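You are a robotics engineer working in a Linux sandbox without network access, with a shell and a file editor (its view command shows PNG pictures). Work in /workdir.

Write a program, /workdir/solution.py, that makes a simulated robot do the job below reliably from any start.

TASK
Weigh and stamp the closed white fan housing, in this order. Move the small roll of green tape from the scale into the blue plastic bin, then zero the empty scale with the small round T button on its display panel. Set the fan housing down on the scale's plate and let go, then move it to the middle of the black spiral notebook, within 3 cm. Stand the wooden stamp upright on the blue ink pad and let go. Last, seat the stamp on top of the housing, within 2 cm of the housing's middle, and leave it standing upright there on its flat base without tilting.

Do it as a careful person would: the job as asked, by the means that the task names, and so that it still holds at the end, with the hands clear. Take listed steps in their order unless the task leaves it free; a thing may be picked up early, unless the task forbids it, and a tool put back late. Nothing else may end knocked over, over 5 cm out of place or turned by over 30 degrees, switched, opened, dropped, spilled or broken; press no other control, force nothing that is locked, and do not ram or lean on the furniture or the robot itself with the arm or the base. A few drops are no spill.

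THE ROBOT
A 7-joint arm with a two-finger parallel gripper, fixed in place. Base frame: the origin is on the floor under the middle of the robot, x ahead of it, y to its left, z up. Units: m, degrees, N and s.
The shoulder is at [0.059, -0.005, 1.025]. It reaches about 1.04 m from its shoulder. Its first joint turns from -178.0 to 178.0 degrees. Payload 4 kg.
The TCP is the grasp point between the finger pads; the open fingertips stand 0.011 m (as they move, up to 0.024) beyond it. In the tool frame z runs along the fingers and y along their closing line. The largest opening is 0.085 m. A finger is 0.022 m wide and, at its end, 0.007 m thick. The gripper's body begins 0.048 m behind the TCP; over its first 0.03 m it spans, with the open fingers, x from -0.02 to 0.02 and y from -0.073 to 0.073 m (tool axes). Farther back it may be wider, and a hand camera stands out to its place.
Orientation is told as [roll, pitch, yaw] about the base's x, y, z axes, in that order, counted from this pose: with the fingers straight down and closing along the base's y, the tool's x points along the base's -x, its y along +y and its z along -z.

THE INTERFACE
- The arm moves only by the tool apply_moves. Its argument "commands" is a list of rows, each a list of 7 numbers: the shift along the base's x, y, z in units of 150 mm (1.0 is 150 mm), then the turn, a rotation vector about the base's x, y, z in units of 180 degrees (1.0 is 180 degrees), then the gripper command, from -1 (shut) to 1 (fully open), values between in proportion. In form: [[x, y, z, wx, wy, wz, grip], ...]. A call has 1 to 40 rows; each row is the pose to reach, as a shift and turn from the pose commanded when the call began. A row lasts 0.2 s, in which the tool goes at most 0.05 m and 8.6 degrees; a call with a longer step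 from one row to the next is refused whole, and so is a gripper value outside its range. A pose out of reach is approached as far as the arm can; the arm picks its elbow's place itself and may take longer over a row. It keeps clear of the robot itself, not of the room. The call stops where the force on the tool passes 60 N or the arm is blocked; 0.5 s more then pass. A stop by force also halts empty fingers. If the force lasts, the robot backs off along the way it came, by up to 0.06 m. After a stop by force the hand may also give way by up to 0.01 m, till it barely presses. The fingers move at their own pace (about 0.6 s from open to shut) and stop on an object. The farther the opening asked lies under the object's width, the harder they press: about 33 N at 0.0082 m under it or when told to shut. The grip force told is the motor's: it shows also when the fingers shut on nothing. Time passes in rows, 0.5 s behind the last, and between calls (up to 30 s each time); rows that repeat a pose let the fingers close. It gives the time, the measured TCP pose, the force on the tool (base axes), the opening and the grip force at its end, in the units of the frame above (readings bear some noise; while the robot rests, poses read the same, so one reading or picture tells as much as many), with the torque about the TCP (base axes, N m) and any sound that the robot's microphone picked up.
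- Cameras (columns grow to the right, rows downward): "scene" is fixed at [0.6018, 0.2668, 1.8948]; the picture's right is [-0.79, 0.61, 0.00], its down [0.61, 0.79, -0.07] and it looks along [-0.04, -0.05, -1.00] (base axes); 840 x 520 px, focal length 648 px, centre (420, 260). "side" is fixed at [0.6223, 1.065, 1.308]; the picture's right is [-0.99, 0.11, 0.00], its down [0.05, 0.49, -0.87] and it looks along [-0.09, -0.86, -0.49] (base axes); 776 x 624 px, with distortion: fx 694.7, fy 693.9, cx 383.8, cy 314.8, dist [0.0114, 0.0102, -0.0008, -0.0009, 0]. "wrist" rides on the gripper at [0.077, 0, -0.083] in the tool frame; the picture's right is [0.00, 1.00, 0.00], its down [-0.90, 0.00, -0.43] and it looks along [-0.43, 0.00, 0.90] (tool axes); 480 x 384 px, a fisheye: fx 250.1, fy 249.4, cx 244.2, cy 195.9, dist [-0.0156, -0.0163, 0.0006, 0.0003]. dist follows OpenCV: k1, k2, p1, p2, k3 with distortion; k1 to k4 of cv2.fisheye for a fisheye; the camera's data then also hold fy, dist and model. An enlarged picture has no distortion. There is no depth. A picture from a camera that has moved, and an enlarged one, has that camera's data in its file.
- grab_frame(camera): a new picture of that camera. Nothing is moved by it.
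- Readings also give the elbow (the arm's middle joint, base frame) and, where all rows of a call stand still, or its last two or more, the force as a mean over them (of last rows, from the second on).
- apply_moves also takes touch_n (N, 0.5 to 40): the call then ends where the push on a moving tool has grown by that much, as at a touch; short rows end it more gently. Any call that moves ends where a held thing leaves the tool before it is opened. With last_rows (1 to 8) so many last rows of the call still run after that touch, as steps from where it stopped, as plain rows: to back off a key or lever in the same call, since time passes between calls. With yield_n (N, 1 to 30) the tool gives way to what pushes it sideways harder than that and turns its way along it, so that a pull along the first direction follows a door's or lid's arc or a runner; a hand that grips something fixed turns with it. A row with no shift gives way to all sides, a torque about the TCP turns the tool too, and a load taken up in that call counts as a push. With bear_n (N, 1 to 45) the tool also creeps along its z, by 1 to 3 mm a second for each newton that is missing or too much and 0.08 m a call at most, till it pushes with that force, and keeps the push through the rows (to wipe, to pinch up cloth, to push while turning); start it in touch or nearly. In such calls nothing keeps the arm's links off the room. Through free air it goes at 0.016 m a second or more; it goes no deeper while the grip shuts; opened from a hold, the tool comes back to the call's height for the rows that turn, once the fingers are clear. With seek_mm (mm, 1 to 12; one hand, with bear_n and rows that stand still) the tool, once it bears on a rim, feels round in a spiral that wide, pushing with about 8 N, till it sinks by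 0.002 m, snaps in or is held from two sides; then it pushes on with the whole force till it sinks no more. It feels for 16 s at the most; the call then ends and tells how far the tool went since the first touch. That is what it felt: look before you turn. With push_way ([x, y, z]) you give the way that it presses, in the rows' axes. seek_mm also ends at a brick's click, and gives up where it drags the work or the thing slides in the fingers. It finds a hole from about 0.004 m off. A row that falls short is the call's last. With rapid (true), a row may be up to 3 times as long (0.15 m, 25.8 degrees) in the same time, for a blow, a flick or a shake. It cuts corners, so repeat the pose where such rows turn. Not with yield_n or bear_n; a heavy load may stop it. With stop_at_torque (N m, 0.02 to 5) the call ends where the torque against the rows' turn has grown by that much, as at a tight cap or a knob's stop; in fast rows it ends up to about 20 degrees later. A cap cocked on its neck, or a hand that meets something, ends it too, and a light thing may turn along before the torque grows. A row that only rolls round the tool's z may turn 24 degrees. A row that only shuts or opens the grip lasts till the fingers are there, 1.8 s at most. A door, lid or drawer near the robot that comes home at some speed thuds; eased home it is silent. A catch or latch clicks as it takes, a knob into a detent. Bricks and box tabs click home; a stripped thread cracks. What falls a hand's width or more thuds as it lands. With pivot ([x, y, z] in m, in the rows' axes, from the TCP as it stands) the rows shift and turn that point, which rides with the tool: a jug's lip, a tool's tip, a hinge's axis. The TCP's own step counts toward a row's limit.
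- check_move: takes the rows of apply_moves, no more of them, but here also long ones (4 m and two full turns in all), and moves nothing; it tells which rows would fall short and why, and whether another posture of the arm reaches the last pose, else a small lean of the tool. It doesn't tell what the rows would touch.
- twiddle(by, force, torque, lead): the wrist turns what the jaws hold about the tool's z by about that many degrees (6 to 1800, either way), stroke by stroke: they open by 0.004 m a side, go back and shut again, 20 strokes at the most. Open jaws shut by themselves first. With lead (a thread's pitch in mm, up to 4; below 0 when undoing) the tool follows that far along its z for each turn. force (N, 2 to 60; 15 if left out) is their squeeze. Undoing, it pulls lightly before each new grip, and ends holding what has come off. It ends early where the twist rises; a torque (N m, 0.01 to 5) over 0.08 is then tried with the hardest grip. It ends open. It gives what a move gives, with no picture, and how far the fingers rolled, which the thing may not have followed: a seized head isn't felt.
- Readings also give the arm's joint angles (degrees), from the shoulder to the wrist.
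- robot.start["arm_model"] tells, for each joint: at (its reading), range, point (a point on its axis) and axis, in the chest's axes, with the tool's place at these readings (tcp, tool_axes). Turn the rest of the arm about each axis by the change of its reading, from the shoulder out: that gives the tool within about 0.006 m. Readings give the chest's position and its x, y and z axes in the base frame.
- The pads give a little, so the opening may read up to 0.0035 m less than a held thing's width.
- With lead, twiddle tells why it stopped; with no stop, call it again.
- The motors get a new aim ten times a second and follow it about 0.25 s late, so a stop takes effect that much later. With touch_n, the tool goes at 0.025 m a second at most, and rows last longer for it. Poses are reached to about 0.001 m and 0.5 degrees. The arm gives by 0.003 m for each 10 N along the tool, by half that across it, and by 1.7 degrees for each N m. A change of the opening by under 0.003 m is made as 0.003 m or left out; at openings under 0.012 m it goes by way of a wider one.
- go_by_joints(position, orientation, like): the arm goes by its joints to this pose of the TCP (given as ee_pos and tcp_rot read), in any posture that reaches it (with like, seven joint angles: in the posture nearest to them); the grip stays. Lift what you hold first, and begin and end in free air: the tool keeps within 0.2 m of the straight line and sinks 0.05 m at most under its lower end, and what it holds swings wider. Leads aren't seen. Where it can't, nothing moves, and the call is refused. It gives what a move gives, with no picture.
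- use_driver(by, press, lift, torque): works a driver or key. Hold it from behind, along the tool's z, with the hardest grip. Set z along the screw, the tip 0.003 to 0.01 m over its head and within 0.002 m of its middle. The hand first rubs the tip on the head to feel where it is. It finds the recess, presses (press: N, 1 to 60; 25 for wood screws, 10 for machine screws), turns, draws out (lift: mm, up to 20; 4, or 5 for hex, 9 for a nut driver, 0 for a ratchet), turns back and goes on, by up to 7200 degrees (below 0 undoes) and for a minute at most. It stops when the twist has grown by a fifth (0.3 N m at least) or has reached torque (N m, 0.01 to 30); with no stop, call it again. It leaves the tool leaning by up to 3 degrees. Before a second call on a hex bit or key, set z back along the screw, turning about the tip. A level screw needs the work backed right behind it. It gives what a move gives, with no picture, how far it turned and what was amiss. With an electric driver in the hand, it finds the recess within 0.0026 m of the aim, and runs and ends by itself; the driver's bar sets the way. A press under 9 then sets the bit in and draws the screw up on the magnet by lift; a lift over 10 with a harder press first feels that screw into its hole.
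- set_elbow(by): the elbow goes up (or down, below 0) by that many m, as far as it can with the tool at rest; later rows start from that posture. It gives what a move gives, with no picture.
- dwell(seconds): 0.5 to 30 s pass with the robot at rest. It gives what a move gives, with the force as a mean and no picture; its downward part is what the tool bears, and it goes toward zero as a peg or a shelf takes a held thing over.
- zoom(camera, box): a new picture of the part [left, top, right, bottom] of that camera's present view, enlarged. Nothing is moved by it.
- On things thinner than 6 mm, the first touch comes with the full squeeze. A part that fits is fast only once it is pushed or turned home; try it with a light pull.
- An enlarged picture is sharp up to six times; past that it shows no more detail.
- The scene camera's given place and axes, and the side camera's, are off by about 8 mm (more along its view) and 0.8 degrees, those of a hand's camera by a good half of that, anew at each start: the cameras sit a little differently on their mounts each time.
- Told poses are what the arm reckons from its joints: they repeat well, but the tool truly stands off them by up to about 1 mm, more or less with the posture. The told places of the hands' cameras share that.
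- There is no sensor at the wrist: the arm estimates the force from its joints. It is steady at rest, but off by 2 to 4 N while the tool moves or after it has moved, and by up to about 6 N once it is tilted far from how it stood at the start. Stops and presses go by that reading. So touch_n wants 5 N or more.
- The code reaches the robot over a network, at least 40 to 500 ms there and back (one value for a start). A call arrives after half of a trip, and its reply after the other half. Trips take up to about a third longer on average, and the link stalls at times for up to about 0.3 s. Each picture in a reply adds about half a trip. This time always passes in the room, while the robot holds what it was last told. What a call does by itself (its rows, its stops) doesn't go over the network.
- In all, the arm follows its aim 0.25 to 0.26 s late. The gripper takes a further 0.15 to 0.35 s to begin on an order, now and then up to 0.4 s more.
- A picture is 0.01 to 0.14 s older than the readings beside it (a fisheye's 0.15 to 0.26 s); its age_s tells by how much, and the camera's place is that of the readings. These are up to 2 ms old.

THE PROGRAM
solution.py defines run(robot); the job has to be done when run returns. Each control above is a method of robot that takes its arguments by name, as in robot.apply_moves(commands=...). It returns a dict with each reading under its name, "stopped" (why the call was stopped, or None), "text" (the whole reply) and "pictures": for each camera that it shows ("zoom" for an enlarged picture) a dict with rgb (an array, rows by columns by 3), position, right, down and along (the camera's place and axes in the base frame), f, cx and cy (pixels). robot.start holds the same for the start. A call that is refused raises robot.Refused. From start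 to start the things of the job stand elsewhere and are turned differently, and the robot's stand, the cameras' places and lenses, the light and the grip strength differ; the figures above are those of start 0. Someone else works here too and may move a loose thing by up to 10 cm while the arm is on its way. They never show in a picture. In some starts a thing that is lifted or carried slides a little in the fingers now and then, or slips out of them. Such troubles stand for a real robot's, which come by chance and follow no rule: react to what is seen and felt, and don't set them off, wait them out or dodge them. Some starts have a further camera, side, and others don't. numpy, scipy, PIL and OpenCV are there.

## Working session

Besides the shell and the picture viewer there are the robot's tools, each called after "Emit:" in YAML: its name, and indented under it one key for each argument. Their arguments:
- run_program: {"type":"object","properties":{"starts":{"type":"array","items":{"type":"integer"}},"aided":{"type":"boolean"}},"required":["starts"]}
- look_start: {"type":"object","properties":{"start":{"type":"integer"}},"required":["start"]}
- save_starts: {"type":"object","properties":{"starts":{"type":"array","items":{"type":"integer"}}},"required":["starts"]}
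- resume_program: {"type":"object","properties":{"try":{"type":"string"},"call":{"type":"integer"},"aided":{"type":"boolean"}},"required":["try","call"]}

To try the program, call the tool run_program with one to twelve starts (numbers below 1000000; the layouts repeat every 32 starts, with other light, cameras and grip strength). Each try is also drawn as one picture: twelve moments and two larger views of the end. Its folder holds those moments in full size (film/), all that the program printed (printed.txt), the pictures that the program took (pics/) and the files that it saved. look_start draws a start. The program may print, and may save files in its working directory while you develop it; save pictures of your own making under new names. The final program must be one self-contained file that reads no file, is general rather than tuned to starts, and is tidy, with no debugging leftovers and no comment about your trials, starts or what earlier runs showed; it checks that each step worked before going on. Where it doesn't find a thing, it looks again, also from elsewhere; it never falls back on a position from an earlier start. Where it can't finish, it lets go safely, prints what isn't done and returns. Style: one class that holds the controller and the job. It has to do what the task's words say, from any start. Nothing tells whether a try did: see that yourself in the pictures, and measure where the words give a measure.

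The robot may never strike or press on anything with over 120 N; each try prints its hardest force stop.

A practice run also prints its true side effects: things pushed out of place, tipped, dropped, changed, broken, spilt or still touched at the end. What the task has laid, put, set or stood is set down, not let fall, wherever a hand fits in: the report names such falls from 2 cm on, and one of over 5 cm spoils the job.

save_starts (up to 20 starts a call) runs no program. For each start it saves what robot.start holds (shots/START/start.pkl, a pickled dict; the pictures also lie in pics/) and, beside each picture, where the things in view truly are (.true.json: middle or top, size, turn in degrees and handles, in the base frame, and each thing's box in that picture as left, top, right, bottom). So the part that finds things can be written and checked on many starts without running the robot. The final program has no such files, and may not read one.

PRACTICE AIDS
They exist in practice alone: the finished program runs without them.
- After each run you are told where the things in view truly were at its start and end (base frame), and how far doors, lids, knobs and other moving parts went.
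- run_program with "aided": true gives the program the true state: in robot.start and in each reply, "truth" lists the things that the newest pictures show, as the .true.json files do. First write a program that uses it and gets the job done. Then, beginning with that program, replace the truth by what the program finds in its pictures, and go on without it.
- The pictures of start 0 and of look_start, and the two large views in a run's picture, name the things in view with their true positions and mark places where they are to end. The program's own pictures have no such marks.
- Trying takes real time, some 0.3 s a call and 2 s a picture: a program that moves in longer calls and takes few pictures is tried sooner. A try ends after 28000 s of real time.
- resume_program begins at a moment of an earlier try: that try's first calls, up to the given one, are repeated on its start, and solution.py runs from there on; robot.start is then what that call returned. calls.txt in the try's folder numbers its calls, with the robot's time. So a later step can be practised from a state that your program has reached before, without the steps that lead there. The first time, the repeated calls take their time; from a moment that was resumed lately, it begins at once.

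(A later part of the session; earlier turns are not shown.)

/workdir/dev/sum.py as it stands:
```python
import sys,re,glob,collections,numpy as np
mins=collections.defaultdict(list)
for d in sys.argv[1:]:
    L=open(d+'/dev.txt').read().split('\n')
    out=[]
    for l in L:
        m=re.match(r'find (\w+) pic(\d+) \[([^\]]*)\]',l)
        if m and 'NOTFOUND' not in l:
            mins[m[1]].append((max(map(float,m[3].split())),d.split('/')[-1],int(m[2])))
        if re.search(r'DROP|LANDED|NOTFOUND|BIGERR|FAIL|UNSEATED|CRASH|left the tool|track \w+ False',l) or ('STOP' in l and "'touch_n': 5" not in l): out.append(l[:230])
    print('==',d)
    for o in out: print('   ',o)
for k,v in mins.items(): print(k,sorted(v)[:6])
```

```bash
cd /workdir && sed -n 270,356p src/c_job.py; cat src/z_dev.py
```

```text
        if last is not None:
            model = max(models, key=lambda model: model.rest[2, :3] @ last[2, :3])
            pose = refine(view, model, last, (0.003, 0.003, rise, 0, 0, 2), (0.004, 0.003, 0.002, 0.002))
            found.append((likeness(view, maps, model, pose) + (0.35 if self.held else 0.2), pose))
        return max(found, key=lambda entry: entry[0])[1]

    def look(self, name, view=None, **options):
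        """Update a thing's pose from a view, else from a new wrist picture; tells whether it was seen."""
        level = self.where[name][2, 3]
        on_top = [other for other in OPENING if other != name and other in self.where and (
            other == self.held or self.where[other][2, 3] > level + 0.008
            and over(name, self.where[name], self.where[other][:3, 3]))]
        view = without(view or self.view("wrist"), self.bodies(on_top), 5)
        pose = self.find(view, name, self.where[name][:3, 3], 0.13, **options)
        if pose is not None:
            self.where[name] = pose
        return pose is not None

    def survey(self, camera, *names):
        """Look all over the bench for these things and for those not yet seen; gives the names of those found."""
        view, found = self.view(camera), []
        for name in [name for name in SIZE if name in names or name not in self.where]:
            pose = self.find(view, name, self.ahead(0, 0.45, 0), 0.9, rise=0.015, least=UNMISTAKABLE[name])
            if pose is not None and np.linalg.norm(pose[:2, 3] - self.shoulder[:2]) < self.reach + 0.25:
                self.where[name] = raised(pose, self.ground(name, pose[None, :3, 3])[0]
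                                          - place(pose, box_points(name))[:, 2].min())
                found.append(name)
        if camera == "scene":
            self.overview, self.bench_mask = view, self.bench_mask | bare_bench(view, self.bodies(self.where))
        return found

    def viewpoint(self, point, plumb=False):
        """A hand pose from which the wrist camera has a point in full view; if plumb, from straight above it."""
        azimuth = self.azimuth(point)
        out = np.array([np.cos(np.radians(azimuth)), np.sin(np.radians(azimuth))])
        for lean in range(0, 50, 5):
            pose = hand_pose(point, azimuth, (lean, 0))
            if plumb:
                pose = raised(pose, 0.27) @ frame(-np.array(CAMERA))
            else:
                pose = frame((*(-0.035 * out), 0)) @ backed(pose, 0.16 / np.cos(np.radians(lean)) ** 0.5)
            if np.linalg.norm(self.wrist(pose)) < self.reach - 0.03:
                break
        return self.within_reach(pose)

    def inspect(self, name, **options):
        """Go and look at a thing from close by; if it is not there, look for it from elsewhere."""
        def seen():
            self.travel(self.viewpoint(self.where[name][:3, 3]))
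            return self.look(name, **options)

        self.grip = WIDEST
        if abs(self.reading["joint angles"][2]) > 45:
            self.straighten()
        if name in self.where and seen():
            return
        for azimuth in (None, -20, 15, 50, 85):
            if azimuth is not None:
                self.travel(self.viewpoint(self.ahead(azimuth, 0.5, 0.12)))
            if any(name in self.survey(camera, name) and seen() for camera in ("scene", "wrist")):
                return
        raise RuntimeError(f"the {name} was not found")

    def calibrate(self):
        """Correct the wrist camera's place by the sight of the fingers, then the survey by that of the scale."""
        here = self.pose
        for shift in (0, 0.06, -0.06):
            self.travel(frame((0, shift, 0)) @ here)
            view = make_view(self.robot.grab_frame(camera="wrist")["pictures"]["wrist"])
            correction = camera_error(view, self.pose, self.width)
            if correction is not None:
                break
        else:
            raise RuntimeError("the wrist camera could not be calibrated")
        self.correction["wrist"] = correction
        surveyed = dict(self.where)
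        self.inspect("scale", rise=0.02)
        error = self.where["scale"][:3, 3] - surveyed.pop("scale", self.where["scale"])[:3, 3]
        error[2] = self.where["scale"][2, 3] - self.bench
        self.bench += error[2]
        self.where.update({name: frame(error) @ pose for name, pose in surveyed.items()})
        self.correction["scene"] = frame(error @ self.overview.pose[:3, :3])

    def map_obstacles(self, name):
        """Find what stands up from the bench beside a thing, with further looks from where something may."""
        self.obstacles = np.empty((0, 3))
        centre = place(self.where[name], (0, 0, SIZE[name][2] / 2))

import pickle,time,traceback
LOG=open('dev.txt','w')
def log(*a):
    LOG.write(' '.join(str(x) for x in a)+'\n'); LOG.flush()
NAMES={'insulating tape':'tape','parts bin':'bin','closed fan housing':'housing','log book':'notebook','rubber stamp':'stamp'}
def truth_poses(truth):
    out={}
    for t in truth:
        if t['name'] in NAMES:
            n=NAMES[t['name']]; p=frame((*t['centre'][:2],t['centre'][2]-SIZE[n][2]/2),(0,0,t['yaw']))
            if n=='bin': p=p@frame((0,-0.004,0))
            out[n]=(p,t.get('tilt',0))
        elif t['name']=='bench scale pan': out['scale']=(frame(t['top'],(0,0,t['yaw']))@frame((0,-0.018,-0.018)),0)
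        elif t['name']=='ink pad' and 'top' in t: out['pad']=(frame(t['top'],(0,0,t['yaw']))@frame((0,0,-0.014)),0)
    return out
_likeness=likeness; SC=[]
def likeness(*a):
    SC.append(_likeness(*a)); return SC[-1]
class Spy:
    def __init__(s,r): s.r=r; s.last=None; s.n=0
    def __getattr__(s,k): return getattr(s.r,k)
    def grab_frame(s,**k):
        s.n+=1; s.last=s.r.grab_frame(**k); return s.last
    def go_by_joints(s,**k):
        s.n+=1
        try: o=s.r.go_by_joints(**k)
        except s.r.Refused as e: log('JOINTS FAIL',k,e); raise
        log(f"  #{s.n} t={o['t']} JOINTS ee={o['ee_pos']} j={np.round(o['joint angles']).astype(int).tolist()} {'STOP '+o['stopped'] if o['stopped'] else ''}"); return o
    def apply_moves(s,**k):
        s.n+=1; return s.r.apply_moves(**k)
class Dev(StampingJob):
    def __init__(s,robot):
        s.log=[]; super().__init__(Spy(robot))
    def follow(s,poses,**k):
        r=super().follow(poses,**k); o=s.reading
        log(f"  #{s.robot.n} t={o['t']} n={len(poses)} {k or ''} ee={o['ee_pos']} err={np.round((s.pose[:3,3]-poses[-1][:3,3])*1000,1)} w={o['width']} F={o['contact_force']} j={np.round(o['joint angles']).astype(int).tolist()} {'STOP '+r[:90] if r else ''} {'HEARD '+str(o['heard']) if o.get('heard') else ''}")
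        return r
    def view(s,camera):
        v=super().view(camera); o=s.robot.last
        s.log.append(dict(name=camera,pic=o['pictures'][camera],pose=s.pose,width=s.width,held=s.held,in_hand=s.in_hand,truth=o.get('truth',[]),t=s.reading['t'],where=dict(s.where),correction=s.correction[camera],bench=s.bench))
        return v
    def find(s,view,name,c,r,**k):
        SC.clear(); t0=time.time(); last=s.where.get(name); p=super().find(view,name,c,r,**k)
        s.log[-1]['name']=name; s.log[-1]['found']=p
        T=truth_poses(s.robot.last.get('truth',[])); m=f"find {name} pic{len(s.log)-1} {np.round(SC,2)} {time.time()-t0:.1f}s"
        if p is None: m+=' NOTFOUND'
        else:
            m+=f" at {np.round(p[:3,3],4)} yaw {yaw_of(p):.0f} tilt {tilt_of(p):.0f}"
            if last is not None: m+=f" d={apart(p,last)*1000:.1f}"
            if name in T:
                e=(place(p,(0,0,SIZE[name][2]/2))-place(T[name][0],(0,0,SIZE[name][2]/2)))*1000; m+=f" ERR {np.round(e,1)} truetilt {T[name][1]}"+(' BIGERR' if np.linalg.norm(e)>(40 if r>0.5 else 15 if 'least' in k else 5.5) else '')
        log(m); return p
    def track_load(s,v):
        a=s.in_hand; r=super().track_load(v); log('track',s.held,r,f'{apart(a,s.in_hand)*1000:.1f} tilt {tilt_of(s.pose@s.in_hand):.0f}'); return r
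    def map_obstacles(s,n):
        super().map_obstacles(n); log('obstacles',n,len(s.obstacles)); s.log[-1]['obstacles']=s.obstacles
    def plan_grasp(s,n,t):
        t0=time.time(); g=super().plan_grasp(n,t); h,l=heading_and_lean(g); log('grasp',n,np.round(g[:3,3],3),f'head {h:.0f} lean',np.round(l),f'{time.time()-t0:.1f}s'); return g
    def detour(s,e):
        t0=time.time(); r=super().detour(e); log('detour',np.round(r[::5,[0,1,3]],2).tolist(),f'{time.time()-t0:.1f}s'); return r
    def bring(s,n,t):
        log('BRING',n,t); super().bring(n,t)
    def pick(s,n,t):
        r=super().pick(n,t); log('pick',n,r or 'PICKFAIL'); return r
    def put(s,n,t):
        r=super().put(n,t); log('put',n,r or 'PUTFAIL'); return r
    def confirm(s,n,t):
        r=super().confirm(n,t); log('confirm',n,t,r or 'UNSEATED',np.round((place(np.linalg.inv(s.where[t]),s.where[n][:3,3])-SEAT[t])*1000,1)); return r
    def stand_down(s):
        log('CRASH standing down',traceback.format_exc()); super().stand_down()
    def calibrate(s):
        super().calibrate(); log('calibrated',np.round(s.correction['wrist'][:3,3]*1000,1),np.round(s.correction['scene'][:3,3]*1000,1),'bench',round(s.bench,4))
def run(robot):
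    j=Dev(robot)
    try: j.work()
    except Exception: log('CRASH',traceback.format_exc()); print('CRASH')
    finally: pickle.dump(j.log,open('log.pkl','wb'))
```

```bash
cd /workdir && python dev/sum.py runs/022_start* | grep -v "'touch_n': 7} ee=.*w=0.0 " | cut -c1-220 | head -120
```

```text
== runs/022_start128
== runs/022_start131
== runs/022_start132
== runs/022_start135
    JOINTS FAIL {'position': [0.0812402781959192, 0.4194676252558702, 1.06], 'orientation': [0, 0, -92.88514465322044], 'like': [87.11485534677958, 15, 0, 85, 0, 80, 0]} it found no way there; nothing moved
== runs/022_start3
== runs/022_start73
    pick housing PICKFAIL
scale [(1.47, '022_start135', 16), (1.53, '022_start73', 18), (1.62, '022_start128', 0), (1.62, '022_start132', 0), (1.64, '022_start131', 18), (1.65, '022_start73', 1)]
notebook [(1.22, '022_start131', 25), (1.23, '022_start3', 25), (1.28, '022_start135', 23), (1.38, '022_start128', 23), (1.38, '022_start3', 46), (1.39, '022_start131', 46)]
pad [(1.54, '022_start128', 0), (1.6, '022_start3', 33), (1.61, '022_start128', 26), (1.61, '022_start135', 33), (1.62, '022_start128', 35), (1.62, '022_start3', 0)]
bin [(1.58, '022_start3', 12), (1.58, '022_start3', 22), (1.59, '022_start3', 29), (1.59, '022_start3', 39), (1.61, '022_start128', 6), (1.61, '022_start135', 6)]
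housing [(1.39, '022_start73', 25), (1.45, '022_start135', 40), (1.46, '022_start73', 21), (1.48, '022_start128', 21), (1.48, '022_start128', 22), (1.48, '022_start73', 17)]
tape [(1.73, '022_start131', 0), (1.78, '022_start73', 0), (1.81, '022_start3', 0), (1.82, '022_start128', 0), (1.82, '022_start132', 0), (1.83, '022_start135', 0)]
```

```bash
cd /workdir && grep -n "JOINTS" runs/022_start*/dev.txt | cut -c1-250; echo; grep -n -B12 -A25 "JOINTS FAIL" runs/022_start135/dev.txt | cut -c1-230; echo; grep -n -B14 "PICKFAIL" runs/022_start73/dev.txt | cut -c1-230; cat runs/022_start*/printed.txt
```

```text
runs/022_start128/dev.txt:9:  #2 t=38.4 JOINTS ee=[0.4591, 0.1316, 1.0601] j=[20, 15, 2, 86, -1, 79, 1] 
runs/022_start131/dev.txt:9:  #2 t=33.7 JOINTS ee=[0.456, 0.1396, 1.0599] j=[20, 16, 2, 86, 0, 79, 1] 
runs/022_start132/dev.txt:9:  #2 t=38.4 JOINTS ee=[0.4794, -0.022, 1.06] j=[-2, 16, 1, 86, 0, 79, 1] 
runs/022_start135/dev.txt:9:JOINTS FAIL {'position': [0.0812402781959192, 0.4194676252558702, 1.06], 'orientation': [0, 0, -92.88514465322044], 'like': [87.11485534677958, 15, 0, 85, 0, 80, 0]} it found no way there; nothing moved
runs/022_start3/dev.txt:9:  #2 t=26.3 JOINTS ee=[0.4749, 0.0687, 1.0602] j=[9, 16, 0, 86, 0, 79, 0] 
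runs/022_start73/dev.txt:9:  #2 t=34.1 JOINTS ee=[0.4791, -0.0306, 1.0601] j=[-5, 15, 0, 86, 0, 79, 0] 

1-find scale pic0 [1.75 1.21 0.87] 15.2s at [0.504  0.4364 0.754 ] yaw -45 tilt 0 ERR [-12.3  -8.8  -6. ] truetilt 0
2-find notebook pic0 [1.63 1.32 1.  ] 14.4s at [0.001  0.5199 0.756 ] yaw -120 tilt 0 ERR [-10.   -7.1  -3.5] truetilt 0
3-find pad pic0 [1.72 1.15 1.26] 3.7s at [0.3284 0.2193 0.7539] yaw 167 tilt 0 ERR [-10.6  -9.7  -6.1] truetilt 0
4-find bin pic0 [1.83 1.05 1.06] 1.5s at [0.3671 0.6776 0.7486] yaw 43 tilt 0 ERR [ -8.6  -9.5 -11.4] truetilt 0
5-find housing pic0 [1.92 1.87 1.89 0.9  0.72 0.71 0.69 0.83 0.8 ] 22.8s at [0.1539 0.6717 0.7556] yaw -45 tilt 0 ERR [-9.1 -8.3 -4.9] truetilt 0
6-find tape pic0 [1.83 0.46 0.48] 0.6s at [0.5151 0.4506 0.7766] yaw 6 tilt 0 ERR [-13.9  -7.4  -0.9] truetilt 0
7-find stamp pic0 [1.85 1.37 1.18 1.02 1.01 0.83 0.81 0.78 0.8  1.03 0.76 0.81 0.8  0.73
8- 0.76 1.34 1.34 1.1  1.14 1.   1.03 1.33 0.84 1.27 1.35 1.25 0.74] 11.1s at [0.3085 0.458  0.757 ] yaw 135 tilt 0 ERR [-11.5  -7.   -2.5] truetilt 0
9:JOINTS FAIL {'position': [0.0812402781959192, 0.4194676252558702, 1.06], 'orientation': [0, 0, -92.88514465322044], 'like': [87.11485534677958, 15, 0, 85, 0, 80, 0]} it found no way there; nothing moved
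10-  #3 t=29.9 n=17  ee=[0.0816, 0.4196, 1.0598] err=[ 0.4  0.1 -0.2] w=0.0853 F=[-0.6, 2.3, 0.0] j=[87, 15, 0, 86, 0, 79, 0]  
11-  #4 t=31.5 n=5  ee=[0.0816, 0.4197, 1.0599] err=[0.  0.1 0.1] w=0.0853 F=[-0.7, 2.2, 0.0] j=[87, 15, 0, 86, 0, 79, 1]  
12-  #6 t=35.4 n=15  ee=[0.4795, 0.4113, 0.92] err=[ 0.5 -0.6  0. ] w=0.0853 F=[-0.3, 0.8, 0.4] j=[51, 44, 14, 66, -10, 72, 6]  
13-find scale pic1 [1.7  1.04 1.29 0.79] 0.4s at [0.5165 0.4456 0.7597] yaw -45 tilt 0 d=15.6 ERR [ 0.2  0.4 -0.3] truetilt 0
14-calibrated [-2.6 -1.5 -1.8] [-15.2   2.9  -0.8] bench 0.7597
15-BRING tape bin
16-  #8 t=38.8 n=11  ee=[0.3522, 0.6299, 0.9183] err=[-0.8  0.2 -0.2] w=0.0853 F=[0.6, 1.0, 1.1] j=[68, 52, 8, 49, -7, 69, 4]  
17-find bin pic2 [1.77 0.98 0.97 1.35] 0.3s at [0.376  0.6868 0.7597] yaw 43 tilt 0 d=3.6 ERR [ 0.2 -0.2 -0.3] truetilt 0
18-find stamp pic3 [1.84 1.22 1.36 1.03 0.99 0.78 0.79 0.74 0.74 1.03 0.74 0.81 0.8  0.74
19- 0.74 1.27 1.29 1.13 1.15 0.88 0.92 1.33 1.11 1.25 0.99 1.22 0.72 1.86] 0.6s at [0.3207 0.4677 0.7588] yaw 135 tilt 0 d=1.1 ERR [ 0.7  2.7 -0.7] truetilt 0
20-  #11 t=42.8 n=11  ee=[0.5027, 0.4349, 0.938] err=[ 0.  -0.4  0.3] w=0.0853 F=[-0.1, 1.4, 0.7] j=[50, 48, 13, 53, -10, 80, 5]  
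21-find tape pic4 [1.89 0.22 0.23 1.89] 0.2s at [0.5291 0.4595 0.7782] yaw 6 tilt 0 d=1.6 ERR [0.1 1.5 0.7] truetilt 0
22-obstacles tape 0
23-grasp tape [ 0.021 -0.007  0.029] head 75 lean [5. 0.] 1.2s
24-  #13 t=46.9 n=10  ee=[0.5498, 0.4481, 0.8821] err=[ 0.2  0.2 -0.1] w=0.0377 F=[0.1, 0.5, 1.2] j=[42, 54, 3, 52, -6, 71, 42]  
25-  #14 t=49.5 n=10 {'touch_n': 10} ee=[0.5492, 0.4509, 0.8523] err=[-0.8  0.4  0. ] w=0.0377 F=[-0.6, 0.1, 0.3] j=[43, 55, 4, 54, -8, 67, 44]  
26-find tape pic5 [1.83 0.33 0.31 1.83] 0.1s at [0.529  0.4586 0.7778] yaw 6 tilt 0 d=1.0 ERR [0.  0.6 0.3] truetilt 0
27-  #16 t=53.2 n=14 {'touch_n': 8} ee=[0.5507, 0.4533, 0.8067] err=[ 0.2 -0.2 -0.4] w=0.0377 F=[0.5, 1.6, 0.1] j=[43, 59, 4, 56, -8, 62, 44]  
28-  #17 t=54.8 n=2  ee=[0.5508, 0.4533, 0.8069] err=[0.1 0.  0.2] w=0.0168 F=[0.3, 1.5, 0.2] j=[43, 59, 4, 56, -8, 62, 44]  
29-  #18 t=56.7 n=7  ee=[0.551, 0.4519, 0.827] err=[0.5 0.4 0.2] w=0.0165 F=[1.1, 0.8, -1.1] j=[43, 57, 4, 55, -7, 64, 43]  
30-pick tape True
31-detour [[0.55, 0.45, 80.9], [0.47, 0.4, 84.71], [0.3, 0.37, 96.29], [0.24, 0.43, 82.04], [0.28, 0.58, 37.79], [0.38, 0.67, 34.59]] 0.3s
32-  #19 t=63.4 n=28  ee=[0.3768, 0.6743, 0.8733] err=[-0.5 -0.5 -0. ] w=0.0165 F=[-0.3, 1.8, 0.1] j=[70, 65, 18, 30, -14, 77, -26]  
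33-track tape True 4.8 tilt 9
34-find bin pic6 [1.61 1.36 0.76 1.61] 0.3s at [0.3755 0.6866 0.7597] yaw 43 tilt 0 d=0.6 ERR [-0.2 -0.4 -0.3] truetilt 0

80-confirm housing scale True [-0.2  1.   1.7]
81-BRING housing notebook
82-  #56 t=142.4 n=20  ee=[0.3901, 0.5925, 0.9195] err=[-0.4 -0.1 -0.4] w=0.0852 F=[-1.7, 1.5, -1.3] j=[56, 55, -15, 44, 12, 77, -6]  
83-find notebook pic19 [1.26 1.56 0.96 0.64] 0.3s at [0.4383 0.6316 0.7602] yaw -92 tilt 0 d=24.3 ERR [0.3 0.6 0.7] truetilt 0
84-find stamp pic20 [1.62 1.36 1.45 0.9  0.89 0.68 0.67 0.74 0.73 1.01 0.75 0.67 0.67 0.68
85- 0.5  0.99 1.02 1.23 1.24 1.08 1.08 0.83 1.06 0.95 0.8  0.96 0.85 1.61] 0.6s at [0.6061 0.1974 0.7607] yaw 90 tilt 0 d=0.3 ERR [-11.9  -3.6   1.2] truetilt 0
86-find bin pic20 [1.66 1.02 1.29 1.65] 0.2s at [0.79   0.3107 0.7602] yaw 100 tilt 0 d=0.1 ERR [-4.   2.1  0.2] truetilt 0
87-  #59 t=148.4 n=20  ee=[0.7219, 0.0477, 0.9402] err=[ 0.3 -0.7  0.3] w=0.0852 F=[-2.2, 1.1, 0.6] j=[4, 56, -2, 36, 2, 88, 0]  
88-find housing pic21 [1.46 1.46 1.45 1.42 1.1  1.14 1.04 0.9  1.1  1.1  0.91 0.73 1.45] 1.4s at [0.7567 0.0513 0.7806] yaw 180 tilt 0 d=0.9 ERR [1.7 1.3 2.1] truetilt 0
89-obstacles housing 0
90-grasp housing [0.013 0.006 0.026] head 180 lean [5. 0.] 0.2s
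91-  #61 t=151.9 n=7  ee=[0.7372, 0.0468, 0.8815] err=[0.2 0.9 0.3] w=0.064 F=[-2.2, 0.3, 0.7] j=[4, 56, -1, 48, 2, 72, -5]  
92-  #62 t=154.7 n=11 {'touch_n': 10} ee=[0.7393, 0.0457, 0.8517] err=[-0.3 -0.2  0.4] w=0.064 F=[-2.8, 1.1, 0.4] j=[3, 57, -1, 50, 1, 68, -5]  
93-find housing pic22 [1.45 1.51 1.38 0.58 0.59 0.58 0.53 0.46 0.93 0.89 0.35 0.74 0.1 ] 1.6s at [0.714  0.0909 0.7779] yaw -174 tilt 3 d=58.7 ERR [ 0.1  1.3 -0.6] truetilt 0
94:pick housing PICKFAIL
The job is done.
The job is done.
The job is done.
The job is done.
The job is done.
The job is done.
```

```bash
cd /workdir && cat src/a_geom.py
```

```text
"""Weigh and stamp the fan housing.

Poses are 4 x 4 matrices in the base frame; lengths are in metres, angles in degrees. A thing's own
frame has its origin in the middle of its underside, with z up.
"""
from itertools import product
from types import SimpleNamespace

import cv2
import numpy as np
from scipy.optimize import linprog
from scipy.spatial import cKDTree
from scipy.spatial.transform import Rotation

# A thing may rest on those that are listed before it.
SIZE = {
    "scale": (0.168, 0.218, 0.018),
    "notebook": (0.155, 0.210, 0.013),
    "pad": (0.110, 0.072, 0.016),
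    "bin": (0.128, 0.164, 0.066),
    "housing": (0.195, 0.067, 0.025),
    "tape": (0.062, 0.062, 0.019),
    "stamp": (0.058, 0.030, 0.077),
}
TALL = {"bin", "stamp"}
# Where on a thing another one is to stand, and how far off that may be.
SEAT = {
    "scale": (0.0, 0.024, 0.018),
    "notebook": (0.001, 0.0, 0.013),
    "pad": (0.0, 0.0, 0.014),
    "bin": (0.0, 0.0, 0.003),
    "housing": (0.006, 0.004, 0.025),
}
SEAT_TOLERANCE = {"scale": 0.03, "notebook": 0.018, "pad": 0.015, "bin": 0.06, "housing": 0.009}
BIN_FLOOR, BIN_MOUTH = (0.098, 0.132), (0.114, 0.150)
BUTTON = (0.055, -0.086, 0.021)
# Finger openings for each thing: on the way down, and when it is held.
OPENING = {"tape": (0.037, 0.017), "housing": (0.064, 0.051), "stamp": (0.060, 0.029)}
WIDEST = 0.085
# How near the wrist joint may come to the shoulder before the elbow is folded to its end.
FOLDED = 0.275
CAMERA = (0.077, 0.0, -0.083)
# The least likeness, out of 2, at which a thing counts as recognised: near its place, and anywhere on the bench.
RECOGNISED = 1.15
UNMISTAKABLE = {"scale": 1.25, "notebook": 1.3, "pad": 1.3, "bin": 1.48, "housing": 1.4, "tape": 1.15, "stamp": 1.48}
# A first guess; the wrist camera measures it.
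BENCH_HEIGHT = 0.76


# ---------------------------------------------------------------------------------------- geometry

def frame(position=(0, 0, 0), turn=(0, 0, 0)):
    """The pose with this position and rotation vector."""
    pose = np.eye(4)
    pose[:3, :3] = Rotation.from_rotvec(turn, degrees=True).as_matrix()
    pose[:3, 3] = position
    return pose


def place(pose, points):
    """Points given in a pose's frame, in its parent frame; also for a stack of poses."""
    points = np.asarray(points, float)
    if pose.ndim == 2:
        return points @ pose[:3, :3].T + pose[:3, 3]
    return points @ pose[:, :3, :3].transpose(0, 2, 1) + pose[:, None, :3, 3]


def wrap(angle):
    return (angle + 180.0) % 360.0 - 180.0


def penalty(excess, unit):
    return (np.maximum(excess, 0) / unit) ** 2


def yaw_of(pose):
    return np.degrees(np.arctan2(pose[1, 0], pose[0, 0]))


def tilt_of(pose):
    return np.degrees(np.arccos(np.clip(pose[2, 2], -1, 1)))


def hand_pose(position, heading, lean=(0, 0)):
    """Fingers down and the camera's side towards heading; lean tips the fingers that way and to its left."""
    return frame(position, (0, 0, heading)) @ frame(turn=(lean[1], -lean[0], 0)) @ np.diag([1.0, -1, -1, 1])


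def heading_and_lean(poses):
    """The inverse of hand_pose for the orientation; also for a stack of poses."""
    side, along = poses[..., :3, 0], poses[..., :3, 2]
    flat = side[..., :2] + along[..., :2] * (side[..., 2] / (1 - along[..., 2]))[..., None]
    heading = np.arctan2(flat[..., 1], flat[..., 0])
    way = np.arctan2(along[..., 1], along[..., 0]) - heading
    angle = np.degrees(np.arctan2(np.linalg.norm(along[..., :2], axis=-1), -along[..., 2]))
    return np.degrees(heading), np.stack([angle * np.cos(way), angle * np.sin(way)], axis=-1)


def raised(pose, by):
    return frame((0, 0, by)) @ pose


def backed(pose, by):
    return pose @ frame((0, 0, -by))


def course(waypoints, step):
    """Rows of position, heading and lean along waypoints, eased in and out and at rest at the end."""
    legs = np.diff(waypoints, axis=0)
    rows = np.maximum(np.linalg.norm(legs[:, :3], axis=1) / step, np.linalg.norm(legs[:, 3:], axis=1) / 7.5)
    ends = np.concatenate([[0], np.cumsum(rows + 1e-6)])
    count = int(np.ceil(ends[-1])) + 3
    speed = np.minimum(4, np.minimum(np.arange(count + 1) + 1, np.arange(count, -1, -1)))
    way = ends[-1] * np.cumsum(speed) / speed.sum()
    return np.column_stack([np.interp(way, ends, column) for column in waypoints.T])


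def steps_between(first, second):
    """Poses after one and up to another, as few as the limits of a row allow."""
    shift = second[:3, 3] - first[:3, 3]
    turn = Rotation.from_matrix(second[:3, :3] @ first[:3, :3].T).as_rotvec(degrees=True)
    count = int(max(np.linalg.norm(shift) / 0.046, np.linalg.norm(turn) / 8)) + 1
    return [frame(first[:3, 3] + share * shift, share * turn) @ frame(-first[:3, 3]) @ first
            for share in np.arange(1, count + 1) / count]


def cheapest_route(stations, rates):
    """One waypoint from each station, with the middle ones at both ends; rates are the costs of a metre there."""
    choice = stations.shape[1] // 2
    costs, origins = np.where(np.arange(stations.shape[1]) == choice, 0, np.inf), []
    for step in range(1, len(stations)):
        legs = (stations[step][:, None] - stations[step - 1])[..., [0, 1, 3]] * (1, 1, 0.0015)
        lengths = np.linalg.norm(legs, axis=-1)
        totals = costs + lengths * (rates[step][:, None] + rates[step - 1]) / 2 + penalty(lengths - 0.06, 0.01)
        costs = totals.min(axis=1)
        origins.append(totals.argmin(axis=1))
    choices = [choice]
    for origin in origins[::-1]:
        choices.append(origin[choices[-1]])
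    return stations[np.arange(len(stations)), choices[::-1]]


def resample(corners, step):
    """Evenly spaced points round a closed outline, and the outline's direction at each."""
    corners = np.asarray(corners, float)
    sides = np.roll(corners, -1, axis=0) - corners
    lengths = np.linalg.norm(sides, axis=1)
    ends = np.cumsum(lengths)
    count = max(8, round(ends[-1] / step))
    way = (np.arange(count) + 0.5) * ends[-1] / count
    side = np.searchsorted(ends, way)
    directions = sides[side] / lengths[side, None]
    return corners[side] + directions * (way - ends[side] + lengths[side])[:, None], directions


def rectangle(x, y, z, width, length, radius=0.0):
    """The outline of a level rectangle with rounded corners, anticlockwise."""
    points = []
    for quarter, (sx, sy) in enumerate([(1, 1), (-1, 1), (-1, -1), (1, -1)]):
        for angle in np.radians(90 * quarter + np.linspace(0, 90, 6 if radius else 1)):
            points.append((x + sx * (width / 2 - radius) + radius * np.cos(angle),
                           y + sy * (length / 2 - radius) + radius * np.sin(angle), z))
    return np.array(points)


def circle(x, y, z, radius):
    angles = np.radians(np.arange(0, 360, 10))
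    return np.column_stack([x + radius * np.cos(angles), y + radius * np.sin(angles), np.full(len(angles), z)])


def box_points(name, step=0.012):
    """Points round the lower and upper edge of a thing's bounding shape."""
    width, length, height = SIZE[name]
    rings = [circle(0, 0, z, width / 2) if name == "tape" else rectangle(0, 0, z, width, length)
             for z in (0, height)]
    return np.vstack([resample(ring, step)[0] for ring in rings])


def fingertip(opening):
    """How far the fingertips stand beyond the TCP; they swing forward as they close."""
    return 0.0575 * np.sqrt(1 - ((opening / 2 - 0.0057) / 0.0575) ** 2) - 0.033


def hand_parts(opening):
    """The hand as convex parts, each given by points along its edges in the tool frame."""
    def prism(profile, x_from, x_to, step):
        outline = np.vstack([profile, resample(profile, step)[0]])
        return np.vstack([np.column_stack([np.full(len(outline), x), outline]) for x in (x_from, x_to)])

    half, tip = opening / 2, fingertip(opening)
    pad = np.array([(half, tip), (half + 0.008, tip), (half + 0.009, tip - 0.038), (half, tip - 0.038)])
    knuckle = np.array([(half + 0.008, tip - 0.017), (half + 0.014, tip - 0.020), (half + 0.015, tip - 0.050),
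                        (half, tip - 0.050)])
    links = np.array([(half + 0.002, tip - 0.040), (half + 0.029, tip - 0.045), (half + 0.032, tip - 0.052),
                      (0.062 + opening / 14, -0.062 - opening / 4), (0.06, -0.09), (0.005, -0.08)])
    parts = [prism(profile * (side, 1), -thick, thick, 0.012) for side in (1, -1)
             for profile, thick in ((pad, 0.011), (knuckle, 0.0135), (links, 0.019))]
    parts.append(prism([(0.04, -0.064), (0.044, -0.14), (-0.044, -0.14), (-0.04, -0.064)], -0.036, 0.036, 0.03))
    parts.append(prism([(0.02, -0.072), (0.02, -0.125), (-0.02, -0.125), (-0.02, -0.072)], 0.06, 0.105, 0.03))
    parts.append(prism([(0.048, -0.14), (0.048, -0.3), (-0.048, -0.3), (-0.048, -0.14)], -0.06, 0.09, 0.05))
    return parts


def distance_to(name, pose, points):
    """How far points are from a thing; below zero inside it."""
    local = (points - pose[:3, 3]) @ pose[:3, :3]
    width, length, height = SIZE[name]
    x, y, above = abs(local[..., 0]), abs(local[..., 1]), local[..., 2] - height
    beside = np.maximum(x - width / 2, y - length / 2)
    if name == "bin":
        share = np.clip(local[..., 2] / height, 0, 1)
        room = [(floor + share * (mouth - floor)) / 2 for floor, mouth in zip(BIN_FLOOR, BIN_MOUTH)]
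        beside = np.maximum(beside, np.minimum(room[0] - x, room[1] - y))
    return np.hypot(np.maximum(beside, 0), np.maximum(above, 0)) + np.minimum(np.maximum(beside, above), 0)


def over(name, pose, points, margin=0.0):
    """Which points lie over a thing's footprint."""
    local = (points - pose[:3, 3]) @ pose[:3, :3]
    return (abs(local[..., :2]) < np.array(SIZE[name][:2]) / 2 + margin).all(axis=-1)


def apart(first, second):
    """How far two poses differ, with 1 degree counted like 1 mm."""
    turn = Rotation.from_matrix(first[:3, :3].T @ second[:3, :3]).magnitude()
    return np.hypot(np.linalg.norm(first[:3, 3] - second[:3, 3]), np.degrees(turn) / 1000)


def grasps(name):
    """The ways to hold a thing: hand poses in its frame, and how awkward each is."""
    held = OPENING[name][1]
    if name == "stamp":
        ways = list(product(range(0, 360, 90), range(-75, 76, 5), (0.016, 0.006)))
        return (np.array([backed(frame((0, 0, 0.067), (0, 0, turn)) @ hand_pose((0, 0, 0), 0, (pitch, 0)),
                                 fingertip(held) - depth) for turn, pitch, depth in ways]),
                np.array([0.6 * (turn % 180 > 0) + (pitch / 30) ** 2 + 2 * (depth < 0.01)
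                          for turn, pitch, depth in ways]))
    if name == "tape":
        spots = [(frame(turn=(0, 0, turn)) @ frame((0, side * 0.022, 0)), 0)
                 for turn in range(0, 360, 15) for side in (1, -1)]
        pitches, rolls = range(-20, 21, 5), (0,)
    else:
        spots = [(frame((x, 0.0055, 0), (0, 0, turn)), ((x - 0.012) / 0.025) ** 2)
                 for x in (-0.038, -0.023, -0.008, 0.002, 0.012, 0.022, 0.032) for turn in (0, 180)]
        pitches, rolls = range(-40, 41, 5), (-13, -10, -7, -4, 0, 4, 7, 10, 13)
    tips = [(x, y, fingertip(held)) for x in (-0.011, 0.011) for y in (-held / 2 - 0.008, held / 2 + 0.008)]
    poses, awkward = [], []
    for (spot, cost), pitch, roll in product(spots, pitches, rolls):
        pose = spot @ frame(turn=(roll, 0, 0)) @ hand_pose((0, 0, 0), 0, (pitch, 0))
        pose = backed(pose, (0.004 - abs(roll) / 6000 - place(pose, tips)[:, 2].min()) / -pose[2, 2])
        pose[:2, 3] = spot[:2, 3] - pose[:2, 2] * (SIZE[name][2] / 2 - pose[2, 3]) / pose[2, 2]
        poses.append(pose)
        awkward.append(cost + (roll / 6) ** 2 + (pitch / (12 if name == "tape" else 30)) ** 2)
    return np.array(poses), np.array(awkward)


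def placements(target):
    """The ways in which a thing may be set down on a target: poses in its frame, and how awkward each is."""
    seat = np.array(SEAT[target])
    if target == "bin":
        spots = list(product((-0.01, 0, 0.01), (-0.026, -0.013, 0, 0.013, 0.026), (0, 0.006, 0.012)))
        return (np.array([frame(seat + spot) for spot in spots]),
                np.array([(np.hypot(x, y) / 0.03) ** 2 + z / 0.003 for x, y, z in spots]))
    along, easy = {"scale": (90, 160), "notebook": (90, 90), "pad": (0, 25), "housing": (0, 8)}[target]
    turns = np.arange(0, 360, 5 if easy < 90 else 15)
    return np.array([frame(seat, (0, 0, along + turn)) for turn in turns]), (wrap(2 * turns) / 2 / easy) ** 2
```

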